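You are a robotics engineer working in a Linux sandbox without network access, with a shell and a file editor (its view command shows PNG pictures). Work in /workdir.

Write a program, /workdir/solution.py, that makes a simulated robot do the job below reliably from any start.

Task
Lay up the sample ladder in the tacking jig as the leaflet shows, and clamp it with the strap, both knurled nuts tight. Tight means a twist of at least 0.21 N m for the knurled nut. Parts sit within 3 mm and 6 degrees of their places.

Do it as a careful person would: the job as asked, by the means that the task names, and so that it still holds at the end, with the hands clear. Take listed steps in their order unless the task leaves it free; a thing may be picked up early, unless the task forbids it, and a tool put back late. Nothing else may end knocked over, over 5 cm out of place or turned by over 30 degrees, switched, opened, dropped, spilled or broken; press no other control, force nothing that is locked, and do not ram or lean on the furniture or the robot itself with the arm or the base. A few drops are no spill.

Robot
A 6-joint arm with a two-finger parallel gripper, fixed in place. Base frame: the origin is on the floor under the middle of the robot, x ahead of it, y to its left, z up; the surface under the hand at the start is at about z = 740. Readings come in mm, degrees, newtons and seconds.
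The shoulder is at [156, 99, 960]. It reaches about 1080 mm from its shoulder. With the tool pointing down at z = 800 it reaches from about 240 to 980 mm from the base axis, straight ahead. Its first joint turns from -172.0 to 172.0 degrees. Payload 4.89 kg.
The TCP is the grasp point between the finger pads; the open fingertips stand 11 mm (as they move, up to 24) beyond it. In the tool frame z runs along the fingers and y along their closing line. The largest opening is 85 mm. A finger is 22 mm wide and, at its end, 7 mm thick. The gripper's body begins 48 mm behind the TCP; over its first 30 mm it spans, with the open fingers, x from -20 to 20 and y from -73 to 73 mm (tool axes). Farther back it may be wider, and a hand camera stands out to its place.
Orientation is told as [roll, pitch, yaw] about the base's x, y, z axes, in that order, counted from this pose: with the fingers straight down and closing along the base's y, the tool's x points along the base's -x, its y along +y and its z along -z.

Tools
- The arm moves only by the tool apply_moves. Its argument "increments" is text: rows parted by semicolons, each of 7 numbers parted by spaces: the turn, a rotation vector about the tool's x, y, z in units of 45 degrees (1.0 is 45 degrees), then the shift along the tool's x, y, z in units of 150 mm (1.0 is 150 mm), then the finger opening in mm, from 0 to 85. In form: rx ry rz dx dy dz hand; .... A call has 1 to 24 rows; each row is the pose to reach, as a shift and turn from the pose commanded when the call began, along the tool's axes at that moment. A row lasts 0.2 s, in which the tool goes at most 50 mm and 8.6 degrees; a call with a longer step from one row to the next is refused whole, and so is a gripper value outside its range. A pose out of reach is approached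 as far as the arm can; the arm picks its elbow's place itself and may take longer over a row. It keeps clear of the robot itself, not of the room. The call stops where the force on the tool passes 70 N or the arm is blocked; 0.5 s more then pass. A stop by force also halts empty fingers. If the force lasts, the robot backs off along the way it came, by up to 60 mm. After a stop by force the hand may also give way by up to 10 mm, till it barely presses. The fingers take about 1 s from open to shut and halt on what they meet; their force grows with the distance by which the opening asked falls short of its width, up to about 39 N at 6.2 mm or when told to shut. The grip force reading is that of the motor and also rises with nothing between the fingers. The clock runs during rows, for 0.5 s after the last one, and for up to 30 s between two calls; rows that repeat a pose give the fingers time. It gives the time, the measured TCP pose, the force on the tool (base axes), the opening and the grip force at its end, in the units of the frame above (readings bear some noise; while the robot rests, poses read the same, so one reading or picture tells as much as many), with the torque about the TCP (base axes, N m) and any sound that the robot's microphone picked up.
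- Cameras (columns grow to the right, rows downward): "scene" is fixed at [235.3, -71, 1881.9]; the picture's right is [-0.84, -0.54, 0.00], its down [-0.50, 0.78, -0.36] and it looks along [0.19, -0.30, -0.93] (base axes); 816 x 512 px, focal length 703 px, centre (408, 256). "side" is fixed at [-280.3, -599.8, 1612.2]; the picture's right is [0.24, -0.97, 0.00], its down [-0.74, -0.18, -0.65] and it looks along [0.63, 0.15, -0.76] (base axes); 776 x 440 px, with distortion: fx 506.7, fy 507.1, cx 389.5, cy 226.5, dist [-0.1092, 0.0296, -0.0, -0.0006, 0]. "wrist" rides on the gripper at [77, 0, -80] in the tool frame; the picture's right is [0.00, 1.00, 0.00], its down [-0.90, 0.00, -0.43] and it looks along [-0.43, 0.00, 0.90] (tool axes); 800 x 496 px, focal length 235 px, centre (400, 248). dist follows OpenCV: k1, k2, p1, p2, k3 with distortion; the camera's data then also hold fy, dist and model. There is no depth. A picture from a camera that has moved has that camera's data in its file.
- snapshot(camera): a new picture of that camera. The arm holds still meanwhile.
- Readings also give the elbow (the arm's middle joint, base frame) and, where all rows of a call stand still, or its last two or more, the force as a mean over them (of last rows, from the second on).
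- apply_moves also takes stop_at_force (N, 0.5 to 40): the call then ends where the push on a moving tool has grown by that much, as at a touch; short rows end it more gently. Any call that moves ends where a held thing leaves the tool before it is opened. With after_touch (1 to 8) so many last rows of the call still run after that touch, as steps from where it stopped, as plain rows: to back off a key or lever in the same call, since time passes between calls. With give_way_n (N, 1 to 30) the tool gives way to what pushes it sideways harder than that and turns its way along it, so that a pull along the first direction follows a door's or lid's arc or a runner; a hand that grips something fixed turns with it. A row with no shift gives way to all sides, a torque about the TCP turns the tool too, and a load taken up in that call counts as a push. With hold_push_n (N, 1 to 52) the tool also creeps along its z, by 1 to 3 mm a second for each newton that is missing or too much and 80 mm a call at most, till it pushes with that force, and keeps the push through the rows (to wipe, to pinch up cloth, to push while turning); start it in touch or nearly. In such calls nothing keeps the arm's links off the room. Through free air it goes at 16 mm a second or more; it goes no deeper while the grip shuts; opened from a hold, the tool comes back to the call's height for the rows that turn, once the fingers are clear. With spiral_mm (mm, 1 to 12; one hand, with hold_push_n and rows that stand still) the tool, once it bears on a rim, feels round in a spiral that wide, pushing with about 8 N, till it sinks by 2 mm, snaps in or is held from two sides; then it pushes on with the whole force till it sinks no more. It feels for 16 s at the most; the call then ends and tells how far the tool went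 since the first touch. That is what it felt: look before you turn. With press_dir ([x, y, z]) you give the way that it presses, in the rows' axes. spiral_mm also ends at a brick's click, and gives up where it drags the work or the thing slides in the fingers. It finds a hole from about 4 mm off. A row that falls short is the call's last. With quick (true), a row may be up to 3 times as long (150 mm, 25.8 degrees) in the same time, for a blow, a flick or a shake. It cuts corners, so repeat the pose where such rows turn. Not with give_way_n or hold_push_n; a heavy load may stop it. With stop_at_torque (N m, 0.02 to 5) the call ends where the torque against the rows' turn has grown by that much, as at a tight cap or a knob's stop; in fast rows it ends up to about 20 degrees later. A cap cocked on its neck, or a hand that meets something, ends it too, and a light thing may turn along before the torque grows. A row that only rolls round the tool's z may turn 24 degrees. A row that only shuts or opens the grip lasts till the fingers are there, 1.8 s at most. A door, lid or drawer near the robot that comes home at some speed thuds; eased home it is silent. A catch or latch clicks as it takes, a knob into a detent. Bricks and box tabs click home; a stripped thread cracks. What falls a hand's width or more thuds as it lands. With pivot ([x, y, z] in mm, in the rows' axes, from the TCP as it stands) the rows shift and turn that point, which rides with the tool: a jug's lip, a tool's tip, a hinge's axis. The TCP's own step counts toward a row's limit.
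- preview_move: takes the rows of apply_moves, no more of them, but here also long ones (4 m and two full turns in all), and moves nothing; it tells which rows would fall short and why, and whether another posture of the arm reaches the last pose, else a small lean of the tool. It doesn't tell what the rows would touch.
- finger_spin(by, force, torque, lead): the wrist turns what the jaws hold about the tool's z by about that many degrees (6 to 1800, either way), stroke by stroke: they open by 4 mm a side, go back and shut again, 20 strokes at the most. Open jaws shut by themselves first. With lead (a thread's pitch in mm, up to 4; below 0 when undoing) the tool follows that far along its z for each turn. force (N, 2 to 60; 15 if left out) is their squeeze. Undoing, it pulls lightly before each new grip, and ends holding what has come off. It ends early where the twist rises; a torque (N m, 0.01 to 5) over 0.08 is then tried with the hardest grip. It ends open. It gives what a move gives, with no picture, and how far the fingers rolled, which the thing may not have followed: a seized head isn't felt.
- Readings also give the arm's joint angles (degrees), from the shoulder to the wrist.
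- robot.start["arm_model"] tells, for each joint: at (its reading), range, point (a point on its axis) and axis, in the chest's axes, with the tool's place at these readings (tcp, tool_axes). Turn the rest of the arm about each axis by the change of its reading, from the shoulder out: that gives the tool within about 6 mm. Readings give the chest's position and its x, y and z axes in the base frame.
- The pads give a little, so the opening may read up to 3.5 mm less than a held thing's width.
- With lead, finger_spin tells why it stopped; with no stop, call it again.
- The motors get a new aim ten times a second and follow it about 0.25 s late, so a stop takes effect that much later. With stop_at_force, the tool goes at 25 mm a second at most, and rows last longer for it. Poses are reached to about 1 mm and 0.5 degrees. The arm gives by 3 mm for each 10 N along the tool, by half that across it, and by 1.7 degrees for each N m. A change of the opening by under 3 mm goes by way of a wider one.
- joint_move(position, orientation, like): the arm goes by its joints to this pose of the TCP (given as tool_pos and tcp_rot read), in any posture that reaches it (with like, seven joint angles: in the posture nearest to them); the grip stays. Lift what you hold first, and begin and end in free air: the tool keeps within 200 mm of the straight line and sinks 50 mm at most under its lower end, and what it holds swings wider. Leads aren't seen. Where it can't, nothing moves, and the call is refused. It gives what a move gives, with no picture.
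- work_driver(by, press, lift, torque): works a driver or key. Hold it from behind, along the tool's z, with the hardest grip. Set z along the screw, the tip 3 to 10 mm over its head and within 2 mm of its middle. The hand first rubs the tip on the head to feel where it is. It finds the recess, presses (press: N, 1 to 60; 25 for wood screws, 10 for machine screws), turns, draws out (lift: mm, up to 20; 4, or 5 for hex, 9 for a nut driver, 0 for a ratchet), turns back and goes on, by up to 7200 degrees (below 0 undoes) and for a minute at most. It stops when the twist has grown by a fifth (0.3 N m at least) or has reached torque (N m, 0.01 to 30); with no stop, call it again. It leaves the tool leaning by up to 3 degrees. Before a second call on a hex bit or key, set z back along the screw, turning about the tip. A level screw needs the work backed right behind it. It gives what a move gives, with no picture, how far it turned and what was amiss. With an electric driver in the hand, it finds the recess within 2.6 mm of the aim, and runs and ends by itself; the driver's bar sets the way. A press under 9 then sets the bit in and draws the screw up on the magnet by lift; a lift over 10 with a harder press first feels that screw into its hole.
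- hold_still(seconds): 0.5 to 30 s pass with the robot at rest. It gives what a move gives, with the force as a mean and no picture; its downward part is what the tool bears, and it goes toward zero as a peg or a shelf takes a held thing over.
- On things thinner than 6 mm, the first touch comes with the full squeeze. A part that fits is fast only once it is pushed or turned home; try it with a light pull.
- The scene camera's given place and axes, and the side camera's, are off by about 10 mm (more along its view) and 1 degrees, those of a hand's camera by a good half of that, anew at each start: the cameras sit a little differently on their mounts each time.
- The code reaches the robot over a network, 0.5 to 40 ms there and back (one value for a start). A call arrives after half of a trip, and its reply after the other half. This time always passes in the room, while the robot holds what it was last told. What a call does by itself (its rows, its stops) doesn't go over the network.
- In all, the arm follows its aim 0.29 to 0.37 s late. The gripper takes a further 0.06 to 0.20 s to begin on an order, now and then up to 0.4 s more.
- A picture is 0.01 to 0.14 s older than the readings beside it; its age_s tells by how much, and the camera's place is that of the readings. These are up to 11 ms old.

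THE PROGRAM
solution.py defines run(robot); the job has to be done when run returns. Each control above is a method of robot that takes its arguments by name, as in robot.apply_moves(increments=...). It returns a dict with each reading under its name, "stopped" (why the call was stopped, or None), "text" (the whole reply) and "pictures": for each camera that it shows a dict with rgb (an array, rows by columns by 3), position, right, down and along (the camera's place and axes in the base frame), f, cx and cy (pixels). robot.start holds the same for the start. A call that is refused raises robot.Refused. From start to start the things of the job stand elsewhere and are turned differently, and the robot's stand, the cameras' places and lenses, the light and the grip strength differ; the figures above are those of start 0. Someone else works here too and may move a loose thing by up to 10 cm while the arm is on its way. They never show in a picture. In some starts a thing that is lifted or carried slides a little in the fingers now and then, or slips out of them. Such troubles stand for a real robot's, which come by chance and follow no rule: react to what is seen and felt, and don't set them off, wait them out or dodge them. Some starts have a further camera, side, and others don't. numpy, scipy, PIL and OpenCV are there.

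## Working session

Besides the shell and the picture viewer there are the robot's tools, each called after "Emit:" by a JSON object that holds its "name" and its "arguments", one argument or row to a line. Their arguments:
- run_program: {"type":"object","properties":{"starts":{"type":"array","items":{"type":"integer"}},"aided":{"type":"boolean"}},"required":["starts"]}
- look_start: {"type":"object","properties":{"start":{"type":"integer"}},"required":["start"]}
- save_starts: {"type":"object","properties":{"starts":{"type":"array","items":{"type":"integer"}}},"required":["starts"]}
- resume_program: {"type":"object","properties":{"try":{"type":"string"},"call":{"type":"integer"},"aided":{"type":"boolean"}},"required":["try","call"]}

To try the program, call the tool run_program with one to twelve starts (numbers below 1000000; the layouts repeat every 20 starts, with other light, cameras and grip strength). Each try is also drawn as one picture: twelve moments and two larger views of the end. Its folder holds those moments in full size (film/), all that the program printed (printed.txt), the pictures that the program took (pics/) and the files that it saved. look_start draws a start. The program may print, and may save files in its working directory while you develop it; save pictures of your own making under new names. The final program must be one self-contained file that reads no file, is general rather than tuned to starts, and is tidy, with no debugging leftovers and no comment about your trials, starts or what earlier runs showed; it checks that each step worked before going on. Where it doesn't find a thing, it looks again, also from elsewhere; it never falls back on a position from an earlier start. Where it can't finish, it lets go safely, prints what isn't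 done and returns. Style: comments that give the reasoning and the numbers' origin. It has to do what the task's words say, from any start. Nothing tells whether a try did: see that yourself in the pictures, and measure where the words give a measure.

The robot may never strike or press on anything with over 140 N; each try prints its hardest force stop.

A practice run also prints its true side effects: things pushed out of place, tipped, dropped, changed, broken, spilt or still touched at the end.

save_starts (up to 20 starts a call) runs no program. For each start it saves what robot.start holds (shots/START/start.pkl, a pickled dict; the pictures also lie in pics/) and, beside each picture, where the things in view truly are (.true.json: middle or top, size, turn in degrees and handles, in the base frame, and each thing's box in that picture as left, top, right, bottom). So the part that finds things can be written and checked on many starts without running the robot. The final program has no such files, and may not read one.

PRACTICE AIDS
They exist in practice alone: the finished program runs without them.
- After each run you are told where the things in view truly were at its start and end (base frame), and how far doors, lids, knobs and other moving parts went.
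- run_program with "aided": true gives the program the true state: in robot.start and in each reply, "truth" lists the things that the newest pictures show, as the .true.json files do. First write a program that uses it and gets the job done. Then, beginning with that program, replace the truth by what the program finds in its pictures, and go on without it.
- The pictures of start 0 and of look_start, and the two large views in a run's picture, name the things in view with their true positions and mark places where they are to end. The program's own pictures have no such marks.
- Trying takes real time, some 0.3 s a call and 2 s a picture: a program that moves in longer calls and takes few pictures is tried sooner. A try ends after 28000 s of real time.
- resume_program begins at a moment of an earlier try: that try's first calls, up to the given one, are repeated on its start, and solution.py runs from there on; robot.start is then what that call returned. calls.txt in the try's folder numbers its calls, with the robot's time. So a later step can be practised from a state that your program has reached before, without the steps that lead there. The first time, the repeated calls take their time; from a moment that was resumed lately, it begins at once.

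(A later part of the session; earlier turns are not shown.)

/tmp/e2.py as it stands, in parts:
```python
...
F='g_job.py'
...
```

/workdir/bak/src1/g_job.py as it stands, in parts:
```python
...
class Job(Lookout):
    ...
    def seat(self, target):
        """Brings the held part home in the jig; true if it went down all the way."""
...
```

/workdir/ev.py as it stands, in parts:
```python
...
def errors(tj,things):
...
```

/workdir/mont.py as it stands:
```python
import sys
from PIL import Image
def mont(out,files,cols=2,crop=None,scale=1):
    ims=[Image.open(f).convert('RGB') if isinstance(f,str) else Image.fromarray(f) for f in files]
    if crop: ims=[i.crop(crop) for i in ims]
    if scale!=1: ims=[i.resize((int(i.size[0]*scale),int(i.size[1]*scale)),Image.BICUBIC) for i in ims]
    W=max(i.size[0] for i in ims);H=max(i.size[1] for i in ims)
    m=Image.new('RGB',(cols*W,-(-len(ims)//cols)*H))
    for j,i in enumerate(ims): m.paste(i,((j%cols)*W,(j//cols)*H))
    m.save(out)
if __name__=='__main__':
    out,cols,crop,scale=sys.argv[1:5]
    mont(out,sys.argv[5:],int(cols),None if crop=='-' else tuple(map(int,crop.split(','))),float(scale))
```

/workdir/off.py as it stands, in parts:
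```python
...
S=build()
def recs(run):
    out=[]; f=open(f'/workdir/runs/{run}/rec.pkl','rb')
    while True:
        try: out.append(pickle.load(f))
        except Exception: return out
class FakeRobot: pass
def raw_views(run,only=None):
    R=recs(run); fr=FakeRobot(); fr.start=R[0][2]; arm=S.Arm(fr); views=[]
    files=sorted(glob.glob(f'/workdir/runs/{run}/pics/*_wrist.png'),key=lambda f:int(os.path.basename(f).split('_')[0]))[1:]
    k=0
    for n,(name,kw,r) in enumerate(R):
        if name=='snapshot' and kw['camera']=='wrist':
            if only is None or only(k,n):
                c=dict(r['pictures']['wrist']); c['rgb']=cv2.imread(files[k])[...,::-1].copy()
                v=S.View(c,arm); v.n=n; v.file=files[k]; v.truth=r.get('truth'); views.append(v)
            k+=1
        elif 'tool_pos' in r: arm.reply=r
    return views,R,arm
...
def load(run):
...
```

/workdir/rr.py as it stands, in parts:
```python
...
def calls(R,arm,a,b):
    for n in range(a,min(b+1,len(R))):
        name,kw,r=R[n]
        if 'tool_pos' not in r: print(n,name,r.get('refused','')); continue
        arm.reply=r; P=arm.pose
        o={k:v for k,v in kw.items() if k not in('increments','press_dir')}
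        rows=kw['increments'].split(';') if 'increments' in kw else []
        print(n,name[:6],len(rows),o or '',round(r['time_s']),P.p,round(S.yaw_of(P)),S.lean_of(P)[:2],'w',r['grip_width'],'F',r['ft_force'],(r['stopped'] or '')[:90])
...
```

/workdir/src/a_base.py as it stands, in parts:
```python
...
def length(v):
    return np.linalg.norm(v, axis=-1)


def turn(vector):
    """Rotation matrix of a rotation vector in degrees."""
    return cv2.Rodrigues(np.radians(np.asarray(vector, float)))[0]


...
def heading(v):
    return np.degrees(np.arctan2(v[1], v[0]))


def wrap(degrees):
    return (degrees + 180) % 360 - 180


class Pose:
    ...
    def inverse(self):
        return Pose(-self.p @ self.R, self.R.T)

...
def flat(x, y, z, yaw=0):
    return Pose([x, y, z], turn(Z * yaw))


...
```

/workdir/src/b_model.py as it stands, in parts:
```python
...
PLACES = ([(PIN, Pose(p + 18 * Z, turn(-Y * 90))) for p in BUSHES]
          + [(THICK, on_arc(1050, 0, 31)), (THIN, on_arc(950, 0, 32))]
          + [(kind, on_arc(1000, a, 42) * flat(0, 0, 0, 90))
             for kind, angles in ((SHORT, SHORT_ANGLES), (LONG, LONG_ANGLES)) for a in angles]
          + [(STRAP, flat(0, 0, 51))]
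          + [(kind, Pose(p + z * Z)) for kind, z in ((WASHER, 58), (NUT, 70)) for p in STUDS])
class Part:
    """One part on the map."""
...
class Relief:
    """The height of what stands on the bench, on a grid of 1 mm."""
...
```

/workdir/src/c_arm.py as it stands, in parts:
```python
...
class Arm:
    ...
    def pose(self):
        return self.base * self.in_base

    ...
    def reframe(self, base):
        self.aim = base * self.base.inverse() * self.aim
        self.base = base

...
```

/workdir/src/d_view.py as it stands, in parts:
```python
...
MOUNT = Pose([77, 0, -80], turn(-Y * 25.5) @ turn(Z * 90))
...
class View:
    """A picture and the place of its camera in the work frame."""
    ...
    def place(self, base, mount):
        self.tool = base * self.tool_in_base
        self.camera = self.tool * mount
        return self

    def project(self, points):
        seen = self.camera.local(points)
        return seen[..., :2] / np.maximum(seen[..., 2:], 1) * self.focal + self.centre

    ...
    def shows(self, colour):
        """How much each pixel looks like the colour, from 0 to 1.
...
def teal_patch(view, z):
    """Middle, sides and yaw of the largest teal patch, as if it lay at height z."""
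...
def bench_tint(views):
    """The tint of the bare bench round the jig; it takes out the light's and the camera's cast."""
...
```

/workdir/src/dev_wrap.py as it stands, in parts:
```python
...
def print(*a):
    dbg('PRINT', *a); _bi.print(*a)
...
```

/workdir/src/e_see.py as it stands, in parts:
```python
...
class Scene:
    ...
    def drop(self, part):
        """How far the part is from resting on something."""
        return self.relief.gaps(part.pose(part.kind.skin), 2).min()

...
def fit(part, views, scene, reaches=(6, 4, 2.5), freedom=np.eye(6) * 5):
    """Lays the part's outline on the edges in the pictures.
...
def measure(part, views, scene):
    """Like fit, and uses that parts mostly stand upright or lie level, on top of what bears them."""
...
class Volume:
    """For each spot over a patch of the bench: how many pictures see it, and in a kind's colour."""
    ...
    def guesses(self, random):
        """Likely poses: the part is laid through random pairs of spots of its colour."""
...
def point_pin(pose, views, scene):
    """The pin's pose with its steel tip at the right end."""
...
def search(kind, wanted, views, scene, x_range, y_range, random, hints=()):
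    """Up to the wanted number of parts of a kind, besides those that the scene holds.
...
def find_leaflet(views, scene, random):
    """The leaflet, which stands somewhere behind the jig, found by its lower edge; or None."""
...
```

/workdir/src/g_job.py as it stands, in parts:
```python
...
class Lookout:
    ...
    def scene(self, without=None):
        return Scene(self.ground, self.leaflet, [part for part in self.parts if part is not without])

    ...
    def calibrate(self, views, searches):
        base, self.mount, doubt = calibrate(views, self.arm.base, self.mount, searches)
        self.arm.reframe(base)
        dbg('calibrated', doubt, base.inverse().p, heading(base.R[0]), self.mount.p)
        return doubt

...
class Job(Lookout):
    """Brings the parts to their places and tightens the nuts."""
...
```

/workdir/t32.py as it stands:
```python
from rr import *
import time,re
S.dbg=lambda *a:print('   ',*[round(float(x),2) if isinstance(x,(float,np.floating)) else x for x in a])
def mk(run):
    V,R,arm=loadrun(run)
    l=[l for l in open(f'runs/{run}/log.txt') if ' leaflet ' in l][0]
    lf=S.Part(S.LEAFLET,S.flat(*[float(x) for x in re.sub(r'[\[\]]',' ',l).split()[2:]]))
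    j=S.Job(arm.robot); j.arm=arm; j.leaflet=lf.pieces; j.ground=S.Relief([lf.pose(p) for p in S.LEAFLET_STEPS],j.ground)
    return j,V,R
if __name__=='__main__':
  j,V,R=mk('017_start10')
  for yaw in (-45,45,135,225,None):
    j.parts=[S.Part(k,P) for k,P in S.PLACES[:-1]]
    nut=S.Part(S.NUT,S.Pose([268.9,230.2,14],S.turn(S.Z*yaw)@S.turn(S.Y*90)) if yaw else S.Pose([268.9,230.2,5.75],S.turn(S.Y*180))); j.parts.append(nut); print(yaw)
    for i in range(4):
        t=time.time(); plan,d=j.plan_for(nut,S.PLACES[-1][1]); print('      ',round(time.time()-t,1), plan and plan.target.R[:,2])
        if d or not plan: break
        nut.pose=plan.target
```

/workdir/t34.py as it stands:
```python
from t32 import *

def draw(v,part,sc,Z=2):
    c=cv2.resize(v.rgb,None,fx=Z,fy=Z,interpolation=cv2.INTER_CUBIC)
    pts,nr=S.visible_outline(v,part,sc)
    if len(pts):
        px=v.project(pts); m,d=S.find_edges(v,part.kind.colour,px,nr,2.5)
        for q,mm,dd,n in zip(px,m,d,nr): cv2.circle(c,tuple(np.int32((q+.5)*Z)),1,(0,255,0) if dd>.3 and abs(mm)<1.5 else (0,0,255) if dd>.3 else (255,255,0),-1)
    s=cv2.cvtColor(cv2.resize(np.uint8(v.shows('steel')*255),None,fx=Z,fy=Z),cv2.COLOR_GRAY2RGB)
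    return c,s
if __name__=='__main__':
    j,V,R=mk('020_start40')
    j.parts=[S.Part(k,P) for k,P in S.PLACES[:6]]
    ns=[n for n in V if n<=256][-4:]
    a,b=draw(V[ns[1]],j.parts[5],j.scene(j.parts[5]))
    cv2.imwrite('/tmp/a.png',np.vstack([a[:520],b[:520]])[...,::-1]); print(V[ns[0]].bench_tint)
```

Emit:
{"name": "run_program", "arguments": {
  "starts": [1000,2001,3002,4003]
}}

```text
start 1000: the program ran to its end; ended at 1313 s after 659 calls; force stops 0; side effects: none; picture: runs/024_start1000/film.png
truly, at the start (base frame, mm): thick curved bar middle [759.0, -153.0, 765.0], turned -45.0 degrees; thin curved bar middle [723.0, -189.0, 764.0], turned -45.0 degrees; long end bar middle [172.0, -549.0, 764.0], turned -135.0 degrees; short cross bar middle [126.0, -508.0, 764.0], turned -135.0 degrees; short cross bar middle [146.0, -532.0, 764.0], turned -135.0 degrees; short cross bar middle [194.0, -571.0, 764.0], turned -135.0 degrees; short cross bar middle [214.0, -595.0, 764.0], turned -135.0 degrees; short cross bar middle [256.0, -641.0, 764.0], turned -135.0 degrees; short cross bar middle [282.0, -659.0, 764.0], turned -135.0 degrees; long end bar middle [236.0, -617.0, 764.0], turned -135.0 degrees; stop pin middle [263.0, -815.0, 763.0], turned -82.0 degrees; stop pin middle [576.0, -566.0, 763.0], turned -11.0 degrees; stop pin middle [513.0, -567.0, 763.0], turned 21.0 degrees; stop pin middle [119.0, -669.0, 763.0], turned 140.0 degrees; hold-down strap middle [798.0, -114.0, 763.0], turned -45.0 degrees; clamp washer middle [370.0, -650.0, 759.0], turned -135.0 degrees
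truly, at the end (base frame, mm): thick curved bar middle [524.0, -411.0, 771.0], turned -135.0 degrees; thin curved bar middle [454.0, -340.0, 772.0], turned -135.0 degrees; long end bar middle [379.0, -481.0, 782.0], turned -54.0 degrees; short cross bar middle [413.0, -454.0, 782.0], turned 129.0 degrees; short cross bar middle [446.0, -426.0, 782.0], turned 131.0 degrees; short cross bar middle [479.0, -397.0, 782.0], turned 134.0 degrees; short cross bar middle [540.0, -333.0, 782.0], turned 139.0 degrees; short cross bar middle [510.0, -366.0, 782.0], turned 136.0 degrees; short cross bar middle [567.0, -300.0, 782.0], turned 141.0 degrees; long end bar middle [593.0, -265.0, 782.0], turned 144.0 degrees; stop pin middle [377.0, -543.0, 776.0], turned -80.0 degrees; stop pin middle [573.0, -207.0, 776.0], turned -11.0 degrees; stop pin middle [656.0, -264.0, 776.0], turned 22.0 degrees; stop pin middle [320.0, -460.0, 776.0], turned 141.0 degrees; hold-down strap middle [484.0, -372.0, 790.0], turned -135.0 degrees; clamp washer middle [623.0, -234.0, 797.0], turned -135.0 degrees
Setback with a strap: stopped in row 11: the held thing left the tool; the commanded pose is now the measured one
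The ladder is laid up and clamped.

start 2001: the program ran to its end; ended at 1376 s after 668 calls; force stops 0; side effects: none; picture: runs/024_start2001/film.png
truly, at the start (base frame, mm): thick curved bar middle [900.0, -83.0, 765.0], turned -45.0 degrees; thin curved bar middle [925.0, 46.0, 746.0], turned 137.0 degrees; long end bar middle [313.0, -479.0, 764.0], turned -135.0 degrees; short cross bar middle [264.0, -440.0, 764.0], turned -134.0 degrees; short cross bar middle [296.0, -454.0, 764.0], turned -135.0 degrees; short cross bar middle [335.0, -500.0, 764.0], turned -135.0 degrees; short cross bar middle [355.0, -525.0, 764.0], turned -135.0 degrees; short cross bar middle [397.0, -570.0, 764.0], turned -135.0 degrees; short cross bar middle [423.0, -588.0, 764.0], turned -135.0 degrees; long end bar middle [377.0, -546.0, 764.0], turned -135.0 degrees; stop pin middle [609.0, -514.0, 763.0], turned 167.0 degrees; stop pin middle [423.0, -672.0, 771.0], turned -45.0 degrees; stop pin middle [637.0, -817.0, 763.0], turned 99.0 degrees; stop pin middle [570.0, -756.0, 763.0], turned -172.0 degrees; hold-down strap middle [940.0, -43.0, 763.0], turned -45.0 degrees; clamp washer middle [511.0, -579.0, 759.0], turned -135.0 degrees
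truly, at the end (base frame, mm): thick curved bar middle [666.0, -340.0, 771.0], turned -135.0 degrees; thin curved bar middle [595.0, -270.0, 772.0], turned -135.0 degrees; long end bar middle [521.0, -410.0, 782.0], turned -54.0 degrees; short cross bar middle [555.0, -383.0, 782.0], turned -51.0 degrees; short cross bar middle [588.0, -356.0, 782.0], turned 131.0 degrees; short cross bar middle [620.0, -325.0, 782.0], turned 133.0 degrees; short cross bar middle [680.0, -262.0, 782.0], turned 139.0 degrees; short cross bar middle [651.0, -295.0, 782.0], turned 136.0 degrees; short cross bar middle [709.0, -229.0, 782.0], turned 141.0 degrees; long end bar middle [735.0, -194.0, 782.0], turned 144.0 degrees; stop pin middle [715.0, -136.0, 776.0], turned 168.0 degrees; stop pin middle [797.0, -193.0, 776.0], turned -53.0 degrees; stop pin middle [518.0, -472.0, 776.0], turned 176.0 degrees; stop pin middle [462.0, -390.0, 776.0], turned -172.0 degrees; hold-down strap middle [626.0, -301.0, 790.0], turned 45.0 degrees; clamp washer middle [487.0, -438.0, 797.0], turned -146.0 degrees
Setback with a stop pin: stopped in row 20: the held thing left the tool; the commanded pose is now the measured one
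The ladder is laid up and clamped.

start 3002: the program ran to its end; ended at 1309 s after 633 calls; force stops 0; side effects: none; picture: runs/024_start3002/film.png
truly, at the start (base frame, mm): thick curved bar middle [723.0, -189.0, 765.0], turned -45.0 degrees; thin curved bar middle [594.0, -236.0, 761.0], turned -29.0 degrees; long end bar middle [136.0, -585.0, 764.0], turned -135.0 degrees; short cross bar middle [91.0, -543.0, 764.0], turned -135.0 degrees; short cross bar middle [110.0, -567.0, 764.0], turned -135.0 degrees; short cross bar middle [158.0, -607.0, 764.0], turned -135.0 degrees; short cross bar middle [178.0, -631.0, 764.0], turned -135.0 degrees; short cross bar middle [220.0, -677.0, 764.0], turned -135.0 degrees; short cross bar middle [246.0, -694.0, 764.0], turned -135.0 degrees; long end bar middle [200.0, -653.0, 764.0], turned -135.0 degrees; stop pin middle [237.0, -931.0, 763.0], turned 175.0 degrees; stop pin middle [346.0, -854.0, 763.0], turned 135.0 degrees; stop pin middle [432.0, -883.0, 763.0], turned 57.0 degrees; stop pin middle [398.0, -803.0, 763.0], turned 17.0 degrees; hold-down strap middle [763.0, -149.0, 763.0], turned -45.0 degrees; clamp washer middle [334.0, -685.0, 759.0], turned -135.0 degrees
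truly, at the end (base frame, mm): thick curved bar middle [489.0, -447.0, 771.0], turned -135.0 degrees; thin curved bar middle [418.0, -375.0, 772.0], turned -135.0 degrees; long end bar middle [342.0, -515.0, 782.0], turned -54.0 degrees; short cross bar middle [378.0, -489.0, 782.0], turned 129.0 degrees; short cross bar middle [411.0, -461.0, 782.0], turned 131.0 degrees; short cross bar middle [443.0, -433.0, 782.0], turned 134.0 degrees; short cross bar middle [503.0, -369.0, 782.0], turned 139.0 degrees; short cross bar middle [474.0, -401.0, 782.0], turned 136.0 degrees; short cross bar middle [532.0, -337.0, 782.0], turned 141.0 degrees; long end bar middle [558.0, -300.0, 782.0], turned 144.0 degrees; stop pin middle [342.0, -578.0, 776.0], turned 175.0 degrees; stop pin middle [285.0, -496.0, 776.0], turned 135.0 degrees; stop pin middle [620.0, -299.0, 776.0], turned 58.0 degrees; stop pin middle [538.0, -242.0, 776.0], turned 16.0 degrees; hold-down strap middle [449.0, -406.0, 790.0], turned 45.0 degrees; clamp washer middle [586.0, -269.0, 797.0], turned -135.0 degrees
The ladder is laid up and clamped.

start 4003: the program ran to its end; ended at 1304 s after 651 calls; force stops 0; side effects: none; picture: runs/024_start4003/film.png
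truly, at the start (base frame, mm): thick curved bar middle [759.0, -153.0, 765.0], turned -45.0 degrees; thin curved bar middle [498.0, -370.0, 758.0], turned 45.0 degrees; long end bar middle [172.0, -549.0, 764.0], turned -135.0 degrees; short cross bar middle [126.0, -508.0, 764.0], turned -135.0 degrees; short cross bar middle [146.0, -532.0, 764.0], turned -135.0 degrees; short cross bar middle [194.0, -571.0, 764.0], turned -135.0 degrees; short cross bar middle [214.0, -595.0, 764.0], turned -135.0 degrees; short cross bar middle [256.0, -641.0, 764.0], turned -135.0 degrees; short cross bar middle [282.0, -659.0, 764.0], turned -135.0 degrees; long end bar middle [236.0, -617.0, 764.0], turned -135.0 degrees; stop pin middle [188.0, -775.0, 763.0], turned 3.0 degrees; stop pin middle [289.0, -518.0, 753.0], turned -78.0 degrees; stop pin middle [234.0, -815.0, 763.0], turned -129.0 degrees; stop pin middle [514.0, -599.0, 763.0], turned -138.0 degrees; hold-down strap middle [798.0, -114.0, 763.0], turned -45.0 degrees; clamp washer middle [370.0, -650.0, 759.0], turned -135.0 degrees
truly, at the end (base frame, mm): thick curved bar middle [524.0, -411.0, 771.0], turned -135.0 degrees; thin curved bar middle [454.0, -340.0, 772.0], turned -135.0 degrees; long end bar middle [379.0, -481.0, 782.0], turned 126.0 degrees; short cross bar middle [414.0, -454.0, 782.0], turned 129.0 degrees; short cross bar middle [447.0, -427.0, 782.0], turned 131.0 degrees; short cross bar middle [478.0, -396.0, 782.0], turned 134.0 degrees; short cross bar middle [539.0, -334.0, 782.0], turned 139.0 degrees; short cross bar middle [510.0, -365.0, 782.0], turned 136.0 degrees; short cross bar middle [566.0, -300.0, 782.0], turned 141.0 degrees; long end bar middle [594.0, -265.0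, 782.0], turned 144.0 degrees; stop pin middle [320.0, -460.0, 776.0], turned 4.0 degrees; stop pin middle [656.0, -264.0, 776.0], turned -24.0 degrees; stop pin middle [377.0, -543.0, 776.0], turned -129.0 degrees; stop pin middle [573.0, -207.0, 776.0], turned -138.0 degrees; hold-down strap middle [484.0, -371.0, 790.0], turned -135.0 degrees; clamp washer middle [622.0, -233.0, 797.0], turned -135.0 degrees
The ladder is laid up and clamped.
```

```bash
cd /workdir; ls runs/024_start1000 runs/024_start1000/film; tail -40 runs/024_start1000/calls.txt | cut -c1-200; cat runs/024_start1000/printed.txt
```

```text
runs/024_start1000:
calls.txt
film
film.png
pics
printed.txt
solution.py

runs/024_start1000/film:
00_0s.png
01_31s.png
02_70s.png
03_143s.png
04_199s.png
05_280s.png
06_386s.png
07_530s.png
08_729s.png
09_930s.png
10_1161s.png
11_1313s.png
620 1244.1 s apply_moves
621 1245.3 s apply_moves
622 1246.3 s apply_moves
623 1249.4 s apply_moves
624 1249.4 s snapshot
625 1250.3 s apply_moves
626 1252.1 s apply_moves
627 1266.0 s finger_spin
628 1267.6 s hold_still
629 1268.8 s apply_moves
630 1270.3 s hold_still
631 1271.2 s apply_moves
632 1272.5 s apply_moves
633 1273.5 s apply_moves
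634 1276.5 s apply_moves
635 1276.6 s snapshot
636 1277.4 s apply_moves
637 1279.3 s apply_moves
638 1292.2 s finger_spin
639 1293.7 s hold_still
640 1295.1 s apply_moves
641 1296.7 s hold_still
642 1297.6 s apply_moves
643 1298.8 s apply_moves
644 1299.9 s apply_moves
645 1300.7 s apply_moves
646 1302.6 s apply_moves
647 1302.6 s snapshot
648 1304.3 s apply_moves
649 1304.3 s snapshot
650 1306.0 s apply_moves
651 1306.0 s snapshot
652 1307.9 s apply_moves
653 1307.9 s snapshot
654 1309.8 s apply_moves
655 1309.8 s snapshot
656 1311.5 s apply_moves
657 1311.5 s snapshot
658 1313.2 s apply_moves
659 1313.2 s snapshot
Setback with a strap: stopped in row 11: the held thing left the tool; the commanded pose is now the measured one
The ladder is laid up and clamped.
```

View /workdir/runs/024_start1000/film.png

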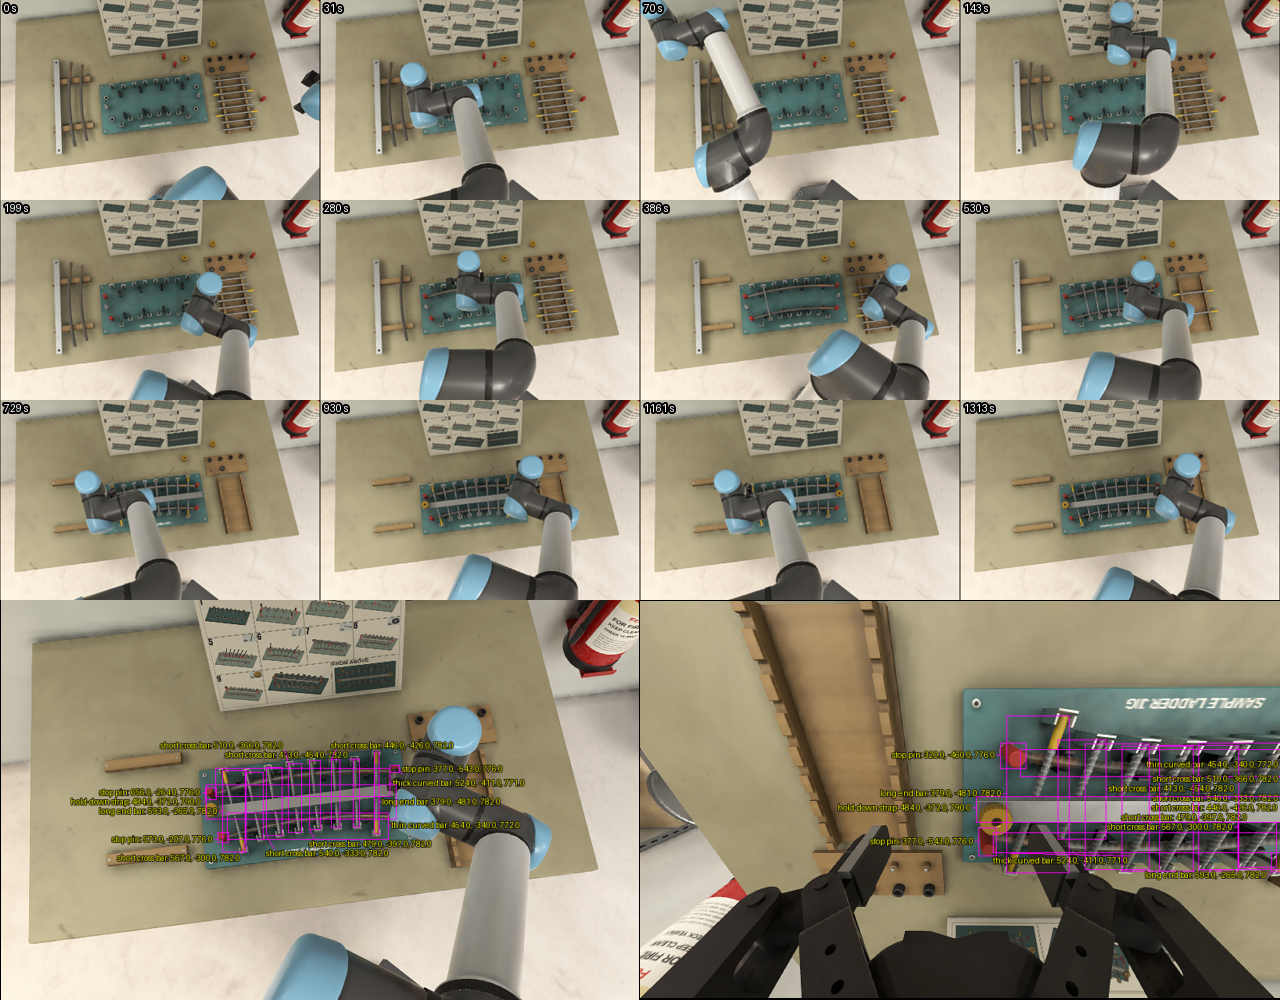

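```bash
cd /workdir && cat > ends.py <<'EOF'
"""Errors of the true end places. ends.txt: run, then x y z for thick, thin, long, 6 short, long, 4 pins, strap, washer."""
from ev import *
N=['thick','thin','long']+['short']*6+['long']+['stop pin']*4+['strap','washer']
for l in open('ends.txt'):
    run,*v=l.split()
    if not run.startswith(tuple(sys.argv[1:])): continue
    P=np.array(v,float).reshape(-1,3); P[:,1]*=-1; F=S.turn(S.Z*-135)[:2,:2]; k=np.round((P[14,:2]-[484.4,-370.9])@F/50)
    tj=S.flat(*(np.array([484.4,-370.9])+F@k*50),740,-135).inverse(); E=errors(tj,zip(N,P))
    i=max(E,key=lambda i:S.length(E[i])); print(run,'places',len(E),'worst %.1f mm at place %d'%(S.length(E[i]),i),E[i])
EOF
cat > nuts.py <<'EOF'
"""Crops of both nuts in the last pictures of unaided runs, and their height over the seat."""
from off import *
rows=[]
for run in sorted(r for r in os.listdir('runs') if r.startswith(tuple(sys.argv[1:]))):
    files=sorted(glob.glob(f'runs/{run}/pics/*_wrist.png'),key=lambda f:int(os.path.basename(f).split('_')[0]))
    row=[]
    for f in (files[-5],files[-3]):
        im=cv2.imread(f); b,g,r=cv2.split(np.log(cv2.GaussianBlur(np.float32(im),(0,0),1)+4))
        m=np.float32((g-b>0.6)&(r-g<0.55)&(r-g>0.05)); m=cv2.blur(m,(41,41)); m[:150]=m[290:]=0; m[:,:240]=m[:,560:]=0
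        y,x=np.unravel_index(cv2.GaussianBlur(m,(0,0),5).argmax(),m.shape)
        c=cv2.resize(im[y-40:y+40,x-50:x+50],None,fx=2,fy=2,interpolation=cv2.INTER_CUBIC); cv2.putText(c,run[9:],(2,12),0,.45,(255,255,255)); row.append(c)
    rows.append(np.vstack(row))
cv2.imwrite('/tmp/nuts.png',np.hstack(rows))
EOF
cat > ends.txt <<'EOF'
024_1000 524 411 771 454 340 772 379 481 782 413 454 782 446 426 782 479 397 782 540 333 782 510 366 782 567 300 782 593 265 782 377 543 776 573 207 776 656 264 776 320 460 776 484 372 790 623 234 797
024_2001 666 340 771 595 270 772 521 410 782 555 383 782 588 356 782 620 325 782 680 262 782 651 295 782 709 229 782 735 194 782 715 136 776 797 193 776 518 472 776 462 390 776 626 301 790 487 438 797
024_3002 489 447 771 418 375 772 342 515 782 378 489 782 411 461 782 443 433 782 503 369 782 474 401 782 532 337 782 558 300 782 342 578 776 285 496 776 620 299 776 538 242 776 449 406 790 586 269 797
024_4003 524 411 771 454 340 772 379 481 782 414 454 782 447 427 782 478 396 782 539 334 782 510 365 782 566 300 782 594 265 782 320 460 776 656 264 776 377 543 776 573 207 776 484 371 790 622 233 797
EOF
python3 ends.py 024; python3 nuts.py 024
```

```text
024_1000 places 16 worst 1.6 mm at place 15 [ 0.2  1.2 -1. ]
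024_2001 places 16 worst 1.4 mm at place 16 [ 0.6 -0.7 -1. ]
024_3002 places 16 worst 2.2 mm at place 6 [ 1.5 -1.6  0. ]
024_4003 places 16 worst 1.6 mm at place 10 [ 1.4 -0.8  0. ]
```

View /tmp/nuts.png

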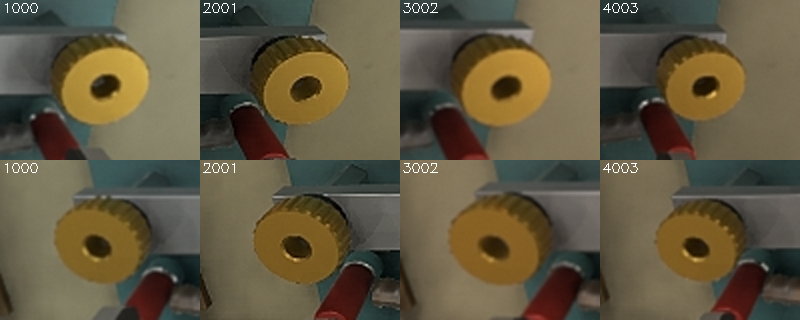

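Emit:
{"name": "run_program", "arguments": {
  "starts": [5004,6005,7006,8007]
}}

```text
start 5004: the program ran to its end; ended at 1360 s after 682 calls; force stops 0; side effects: none; picture: runs/025_start5004/film.png
truly, at the start (base frame, mm): thick curved bar middle [794.0, -189.0, 765.0], turned -45.0 degrees; thin curved bar middle [758.0, -224.0, 764.0], turned -45.0 degrees; long end bar middle [207.0, -585.0, 764.0], turned -135.0 degrees; short cross bar middle [161.0, -543.0, 764.0], turned -135.0 degrees; short cross bar middle [181.0, -567.0, 764.0], turned -135.0 degrees; short cross bar middle [229.0, -607.0, 764.0], turned -135.0 degrees; short cross bar middle [249.0, -631.0, 764.0], turned -135.0 degrees; short cross bar middle [291.0, -677.0, 764.0], turned -135.0 degrees; short cross bar middle [317.0, -694.0, 764.0], turned -135.0 degrees; long end bar middle [271.0, -653.0, 764.0], turned -135.0 degrees; stop pin middle [578.0, -604.0, 763.0], turned -9.0 degrees; stop pin middle [635.0, -498.0, 763.0], turned -94.0 degrees; stop pin middle [350.0, -756.0, 771.0], turned -15.0 degrees; stop pin middle [401.0, -781.0, 771.0], turned -130.0 degrees; hold-down strap middle [834.0, -149.0, 763.0], turned -45.0 degrees; clamp washer middle [405.0, -685.0, 759.0], turned -135.0 degrees
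truly, at the end (base frame, mm): thick curved bar middle [560.0, -445.0, 771.0], turned -135.0 degrees; thin curved bar middle [489.0, -376.0, 772.0], turned -135.0 degrees; long end bar middle [414.0, -517.0, 782.0], turned -54.0 degrees; short cross bar middle [449.0, -489.0, 782.0], turned 129.0 degrees; short cross bar middle [483.0, -462.0, 782.0], turned 131.0 degrees; short cross bar middle [515.0, -431.0, 782.0], turned -46.0 degrees; short cross bar middle [573.0, -368.0, 782.0], turned 139.0 degrees; short cross bar middle [546.0, -400.0, 782.0], turned -44.0 degrees; short cross bar middle [602.0, -335.0, 782.0], turned 141.0 degrees; long end bar middle [629.0, -301.0, 782.0], turned -36.0 degrees; stop pin middle [692.0, -299.0, 776.0], turned -9.0 degrees; stop pin middle [609.0, -242.0, 776.0], turned -96.0 degrees; stop pin middle [356.0, -495.0, 776.0], turned -15.0 degrees; stop pin middle [412.0, -578.0, 776.0], turned -129.0 degrees; hold-down strap middle [520.0, -407.0, 790.0], turned 45.0 degrees; clamp washer middle [658.0, -269.0, 797.0], turned -135.0 degrees
The ladder is laid up and clamped.

start 6005: the program ran to its end; ended at 1448 s after 703 calls; force stops 0; side effects: none; picture: runs/025_start6005/film.png
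truly, at the start (base frame, mm): thick curved bar middle [829.0, -153.0, 765.0], turned -45.0 degrees; thin curved bar middle [730.0, -178.0, 753.0], turned -37.0 degrees; long end bar middle [243.0, -549.0, 764.0], turned -135.0 degrees; short cross bar middle [197.0, -508.0, 764.0], turned -135.0 degrees; short cross bar middle [217.0, -532.0, 764.0], turned -135.0 degrees; short cross bar middle [265.0, -571.0, 764.0], turned -135.0 degrees; short cross bar middle [284.0, -595.0, 764.0], turned -135.0 degrees; short cross bar middle [326.0, -641.0, 764.0], turned -135.0 degrees; short cross bar middle [352.0, -659.0, 764.0], turned -135.0 degrees; long end bar middle [306.0, -617.0, 764.0], turned -135.0 degrees; stop pin middle [624.0, -576.0, 763.0], turned 108.0 degrees; stop pin middle [513.0, -618.0, 763.0], turned -1.0 degrees; stop pin middle [579.0, -560.0, 763.0], turned -17.0 degrees; stop pin middle [486.0, -905.0, 763.0], turned 28.0 degrees; hold-down strap middle [869.0, -113.0, 763.0], turned -45.0 degrees; clamp washer middle [441.0, -650.0, 759.0], turned -135.0 degrees
truly, at the end (base frame, mm): thick curved bar middle [595.0, -410.0, 771.0], turned -135.0 degrees; thin curved bar middle [524.0, -341.0, 772.0], turned 45.0 degrees; long end bar middle [450.0, -480.0, 782.0], turned -54.0 degrees; short cross bar middle [484.0, -454.0, 782.0], turned 129.0 degrees; short cross bar middle [517.0, -425.0, 782.0], turned 131.0 degrees; short cross bar middle [550.0, -396.0, 782.0], turned 134.0 degrees; short cross bar middle [610.0, -334.0, 782.0], turned 138.0 degrees; short cross bar middle [580.0, -366.0, 782.0], turned 136.0 degrees; short cross bar middle [637.0, -300.0, 782.0], turned -39.0 degrees; long end bar middle [665.0, -265.0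, 782.0], turned 144.0 degrees; stop pin middle [727.0, -263.0, 776.0], turned 108.0 degrees; stop pin middle [391.0, -460.0, 776.0], turned -1.0 degrees; stop pin middle [644.0, -206.0, 776.0], turned -17.0 degrees; stop pin middle [448.0, -543.0, 776.0], turned 108.0 degrees; hold-down strap middle [555.0, -371.0, 790.0], turned 45.0 degrees; clamp washer middle [694.0, -233.0, 797.0], turned -136.0 degrees
The ladder is laid up and clamped.

start 7006: the program ran to its end; ended at 856 s after 618 calls; force stops 0; side effects: none; picture: runs/025_start7006/film.png
truly, at the start (base frame, mm): thick curved bar middle [758.0, -83.0, 765.0], turned -45.0 degrees; thin curved bar middle [656.0, -121.0, 746.0], turned 132.0 degrees; long end bar middle [172.0, -479.0, 764.0], turned -135.0 degrees; short cross bar middle [126.0, -437.0, 764.0], turned -135.0 degrees; short cross bar middle [153.0, -455.0, 764.0], turned -135.0 degrees; short cross bar middle [194.0, -501.0, 764.0], turned -135.0 degrees; short cross bar middle [214.0, -525.0, 764.0], turned -135.0 degrees; short cross bar middle [255.0, -571.0, 764.0], turned -135.0 degrees; short cross bar middle [282.0, -588.0, 764.0], turned -135.0 degrees; long end bar middle [236.0, -546.0, 764.0], turned -135.0 degrees; stop pin middle [589.0, -438.0, 763.0], turned 116.0 degrees; stop pin middle [256.0, -321.0, 763.0], turned -57.0 degrees; stop pin middle [416.0, -601.0, 771.0], turned 86.0 degrees; stop pin middle [455.0, -712.0, 748.0], turned -61.0 degrees; hold-down strap middle [798.0, -43.0, 763.0], turned -45.0 degrees; clamp washer middle [370.0, -579.0, 759.0], turned -135.0 degrees
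truly, at the end (base frame, mm): thick curved bar middle [758.0, -83.0, 765.0], turned -45.0 degrees; thin curved bar middle [656.0, -121.0, 746.0], turned 132.0 degrees; long end bar middle [172.0, -479.0, 764.0], turned -135.0 degrees; short cross bar middle [126.0, -437.0, 764.0], turned -135.0 degrees; short cross bar middle [153.0, -455.0, 764.0], turned -135.0 degrees; short cross bar middle [194.0, -501.0, 764.0], turned -135.0 degrees; short cross bar middle [214.0, -525.0, 764.0], turned -135.0 degrees; short cross bar middle [255.0, -571.0, 764.0], turned -135.0 degrees; short cross bar middle [282.0, -588.0, 764.0], turned -135.0 degrees; long end bar middle [236.0, -546.0, 764.0], turned -135.0 degrees; stop pin middle [574.0, -136.0, 776.0], turned 116.0 degrees; stop pin middle [656.0, -193.0, 776.0], turned -56.0 degrees; stop pin middle [320.0, -389.0, 776.0], turned 85.0 degrees; stop pin middle [397.0, -551.0, 751.0], turned 10.0 degrees; hold-down strap middle [798.0, -43.0, 763.0], turned -45.0 degrees; clamp washer middle [370.0, -579.0, 759.0], turned -135.0 degrees
Setback with a stop pin: stopped in row 20: the held thing left the tool; the commanded pose is now the measured one
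Stopped: no stop pin could be brought to its place
Not done: a stop pin is not in its place; a thick curved bar is not in its place; a thin curved bar is not in its place; a short cross bar is not in its place; a long end bar is not in its place; a strap is not in its place; a washer is not in its place; a knurled nut is not in its place; the nuts are not tight

start 8007: the program ran to its end; ended at 1406 s after 701 calls; force stops 0; side effects: none; picture: runs/025_start8007/film.png
truly, at the start (base frame, mm): thick curved bar middle [998.0, -25.0, 747.0], turned 134.0 degrees; thin curved bar middle [900.0, -154.0, 764.0], turned -45.0 degrees; long end bar middle [349.0, -514.0, 764.0], turned -135.0 degrees; short cross bar middle [303.0, -472.0, 764.0], turned -135.0 degrees; short cross bar middle [322.0, -496.0, 764.0], turned -135.0 degrees; short cross bar middle [371.0, -536.0, 764.0], turned -135.0 degrees; short cross bar middle [390.0, -560.0, 764.0], turned -135.0 degrees; short cross bar middle [432.0, -606.0, 764.0], turned -135.0 degrees; short cross bar middle [458.0, -624.0, 764.0], turned -135.0 degrees; long end bar middle [412.0, -582.0, 764.0], turned -135.0 degrees; stop pin middle [373.0, -733.0, 763.0], turned -143.0 degrees; stop pin middle [437.0, -345.0, 763.0], turned 173.0 degrees; stop pin middle [723.0, -676.0, 763.0], turned -34.0 degrees; stop pin middle [622.0, -611.0, 763.0], turned 146.0 degrees; hold-down strap middle [975.0, -78.0, 763.0], turned -45.0 degrees; clamp washer middle [547.0, -614.0, 759.0], turned -135.0 degrees
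truly, at the end (base frame, mm): thick curved bar middle [701.0, -375.0, 771.0], turned -135.0 degrees; thin curved bar middle [630.0, -305.0, 772.0], turned -135.0 degrees; long end bar middle [555.0, -444.0, 782.0], turned 127.0 degrees; short cross bar middle [590.0, -418.0, 782.0], turned -51.0 degrees; short cross bar middle [623.0, -391.0, 782.0], turned 131.0 degrees; short cross bar middle [656.0, -361.0, 782.0], turned 134.0 degrees; short cross bar middle [715.0, -298.0, 782.0], turned -41.0 degrees; short cross bar middle [686.0, -330.0, 782.0], turned 136.0 degrees; short cross bar middle [743.0, -264.0, 782.0], turned -39.0 degrees; long end bar middle [770.0, -230.0, 782.0], turned 144.0 degrees; stop pin middle [497.0, -425.0, 776.0], turned -143.0 degrees; stop pin middle [751.0, -172.0, 776.0], turned 172.0 degrees; stop pin middle [554.0, -507.0, 776.0], turned -34.0 degrees; stop pin middle [833.0, -229.0, 776.0], turned 146.0 degrees; hold-down strap middle [661.0, -336.0, 790.0], turned -135.0 degrees; clamp washer middle [799.0, -199.0, 797.0], turned -135.0 degrees
The ladder is laid up and clamped.
```

```bash
cd /workdir && cat >> ends.txt <<'EOF'
025_5004 560 445 771 489 376 772 414 517 782 449 489 782 483 462 782 515 431 782 573 368 782 546 400 782 602 335 782 629 301 782 692 299 776 609 242 776 356 495 776 412 578 776 520 407 790 658 269 797
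025_6005 595 410 771 524 341 772 450 480 782 484 454 782 517 425 782 550 396 782 610 334 782 580 366 782 637 300 782 665 265 782 727 263 776 391 460 776 644 206 776 448 543 776 555 371 790 694 233 797
025_8007 701 375 771 630 305 772 555 444 782 590 418 782 623 391 782 656 361 782 715 298 782 686 330 782 743 264 782 770 230 782 497 425 776 751 172 776 554 507 776 833 229 776 661 336 790 799 199 797
EOF
python3 ends.py 025; python3 nuts.py 025; python3 - <<'EOF'
from off import *
tj=S.flat(484.4,-300.2,740,-135).inverse(); print(tj([397,-551,751]), tj([455,-712,748]))
L=[l.split() for l in open('runs/025_start7006/calls.txt')]
print(''.join('S' if l[3]=='snapshot' else '.' for l in L if len(l)>3))
EOF
ls runs/025_start7006/pics | tail -4; cat runs/025_start7006/pics/$(ls runs/025_start7006/pics | grep json | tail -1)
```

```text
025_5004 places 16 worst 1.6 mm at place 13 [ 1.3 -0.9  0. ]
025_6005 places 16 worst 1.4 mm at place 15 [-0.7  0.7 -1. ]
025_8007 places 16 worst 1.7 mm at place 15 [ 1.   0.9 -1. ]
[239.1 115.5  11. ] [312.  270.4   8. ]
S..S..S.S.S.S.S.S.S.S.S.S.S.S.S.S.S.S.S.S.S.S.S.S.S.S..S.S.S.S........S......S.S.S.S.S........S......S.S.S.S.S......S......S.S.S.S.S.............S.S..S.S.S.........S.S.S.S.S.S.S.S.S.S.S.S.S.S.S.S.S.S.S.S.S.S..S.S.S.S.S.S.S.S.S.S.S.S.S.S.S.S.S.S..S.S.S.S.S.S.S.S.S.S.S.S.S.S.S.S.S.S..S.S.S.S.S.S.S.S.S.S.S.S.S.S.S.S.S.S..S.S.S.S.S.S.S.S.S.S.S.S.S.S.S.S.S.S..S.S.S.S.S.S.S.S.S.S.S.S.S.S.S.S.S.S..S.S.S.S.S.S.S.S.S.S.S.S.S.S.S.S.S.S..S.S.S.S.S.S.S.S.S.S.S.S.S.S.S.S.S.S..S.S.S.S.S.S.S.S.S.S.S.S.S.S.S.S.S.S..S.S.S.S.S.S.S.S.S.S.S.S.S.S.S.S.S.S..S.S.S.S.S.S.S.S.S.S.S.S.S.S.S.S.S.S..S.S.S.S.S.S.S.S.S.S.S.S.S.S.S.S.S.S..S.
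662_wrist.json
662_wrist.png
665_wrist.json
665_wrist.png
{"position": [880.2, -162.3, 979.1], "right": [0.7067, 0.7075, -0.0018], "down": [0.6404, -0.6386, 0.4267], "along": [0.3008, -0.3028, -0.9043], "f": 234.7, "cx": 400.0, "cy": 248.0, "age_s": 0.04}Traceback (most recent call last):
  File "/workdir/nuts.py", line 11, in <module>
    c=cv2.resize(im[y-40:y+40,x-50:x+50],None,fx=2,fy=2,interpolation=cv2.INTER_CUBIC); cv2.putText(c,run[9:],(2,12),0,.45,(255,255,255)); row.append(c)
cv2.error: OpenCV(4.12.0) /io/opencv/modules/imgproc/src/resize.cpp:4208: error: (-215:Assertion failed) !ssize.empty() in function 'resize'
```

View /workdir/runs/025_start7006/film.png

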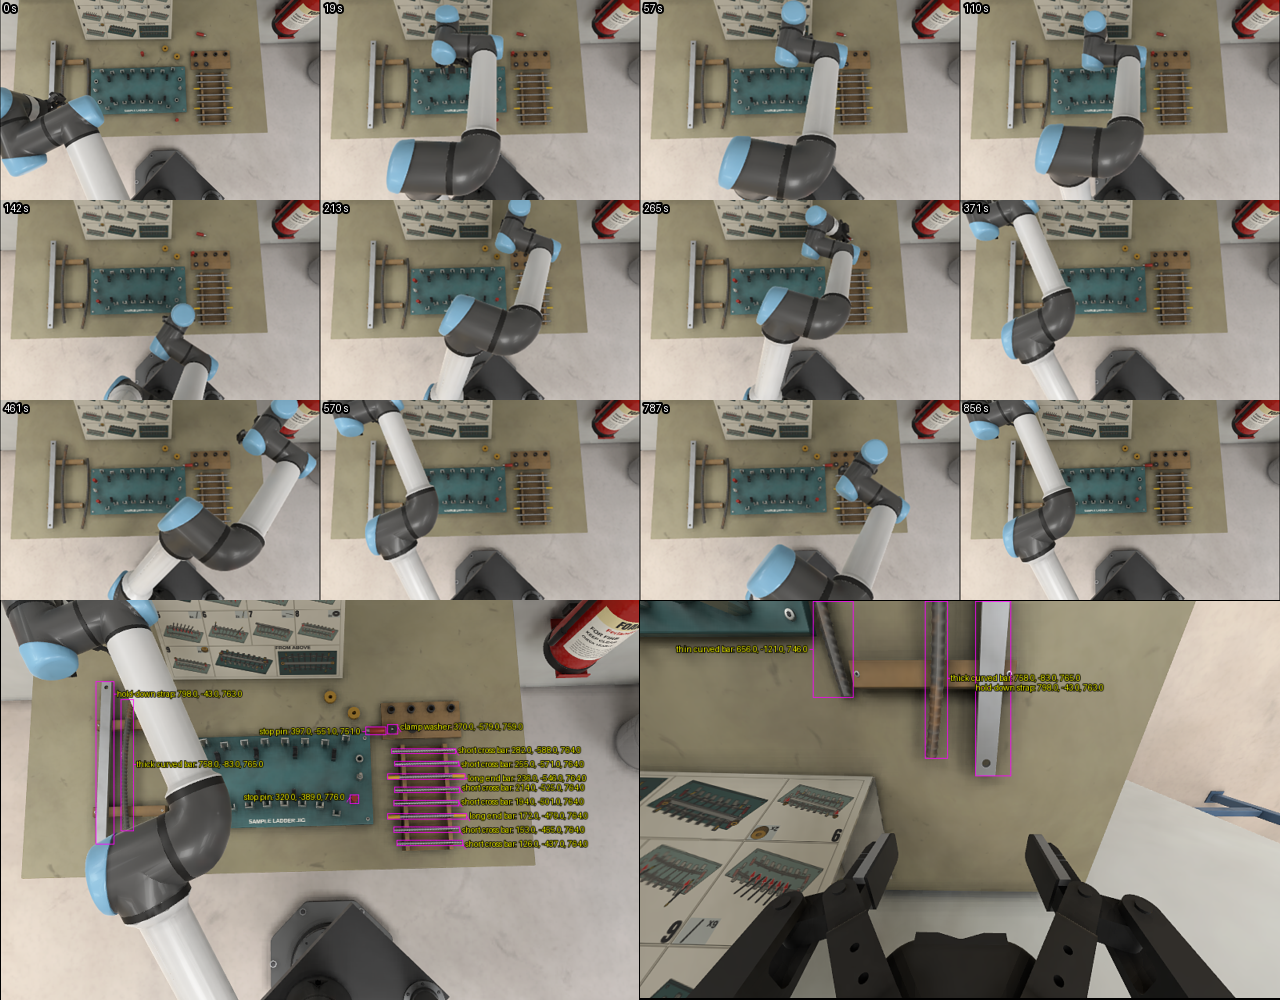

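```bash
cd /workdir && cat > un.py <<'EOF'
"""Replay of unaided (final file) runs from their pictures alone."""
from t34 import *
def mku(run):
    R=recs('023_start40'); fr=FakeRobot(); fr.start=R[0][2]; j=S.Job(fr); V={}
    files=sorted(glob.glob(f'runs/{run}/pics/*_wrist.png'),key=lambda f:int(os.path.basename(f).split('_')[0]))[1:]
    ns=[int(l.split()[0]) for l in open(f'runs/{run}/calls.txt') if 'snapshot' in l][1:]; assert len(ns)==len(files)
    for n,f in zip(ns,files):
        c=json.load(open(f[:-3]+'json')); c['rgb']=cv2.imread(f)[...,::-1].copy(); v=S.View(c)
        v.tool_in_base=v.camera*S.MOUNT.inverse(); v.opening=85; v.n=n; V[n]=v
    L=list(V.values()); k=next(i for i,v in enumerate(L) if v.tool_in_base.p[2]<1000)
    m,_,yaw=S.teal_patch(L[k-1],752); yaw+=180*(abs(S.wrap(yaw+90-S.heading(m)))>90); j.arm.reframe(S.flat(*m,740,yaw).inverse())
    d,S.dbg=S.dbg,lambda *a:None
    j.calibrate(L[k:k+1],(20,6)); j.calibrate(L[k:k+9],(30,10,4,2)); j.tint=S.bench_tint(L[k:k+9])
    for v in L: v.place(j.arm.base,j.mount); v.bench_tint=j.tint
    lf=S.find_leaflet(L[k:k+21],j.scene(),j.random); j.leaflet=lf.pieces; j.ground=S.Relief([lf.pose(p) for p in S.LEAFLET_STEPS],j.ground); j.lf=lf
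    S.dbg=d; j.first=L[k:k+25]
    return j,V
EOF
cat > t44.py <<'EOF'
from un import *
j,V=mku('025_start7006')
j.parts=[S.Part(k,P) for k,P in S.PLACES[:3]]
ns=[n for n in V if n>160][:5]; print(ns,[V[n].tool.p for n in ns]); vs=[V[n] for n in ns]
f=S.search(S.PIN,1,vs,j.scene(),(60,420),(-60,300),j.random); print([(p.pose.p,p.pose.R[:,0]) for p in f])
vol=S.Volume(S.PIN,vs,j.scene(),(60,420),(-60,300),84); g=vol.guesses(j.random)[0][1]
p,a=S.measure(S.Part(S.PIN,g),vs,j.scene()); p=S.point_pin(p,vs,j.scene()); part=S.Part(S.PIN,p); print(p.p,p.R[:,0],a,j.scene().drop(part),S.fit(part,vs,j.scene(),[2.5])[1])
out=[]
for v in vs[:4]:
    c,_=draw(v,part,j.scene(),3); s=cv2.cvtColor(cv2.resize(np.uint8(v.shows('red')*255),None,fx=3,fy=3),cv2.COLOR_GRAY2RGB); q=(v.project(p.p)*3).astype(int)
    out.append(np.vstack([cv2.warpAffine(im,np.array([[1,0,130-q[0]],[0,1,70-q[1]]],float),(260,140)) for im in (c,s)]))
cv2.imwrite('/tmp/a.png',np.hstack(out)[...,::-1])
EOF
python3 t44.py
```

```text
[165, 167, 169, 171, 173] [array([291.3, 126.4, 134.5]), array([268.5, 212.5, 132.4]), array([180.3, 217.7, 134.2]), array([148.5, 135.6, 134.8]), array([216.9,  78.3, 134.6])]
      cand stop pin 0.78 [244.6 114.9  16.2] [243.8 115.2  13. ] 0.99
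[(array([243.8, 115.2,  13. ]), array([ 1. , -0.1,  0.3]))]
[243.8 115.2  13. ] [ 1.  -0.   0.3] 0.9878048780487805 -8.63901098046705 0.9919028340080972
```

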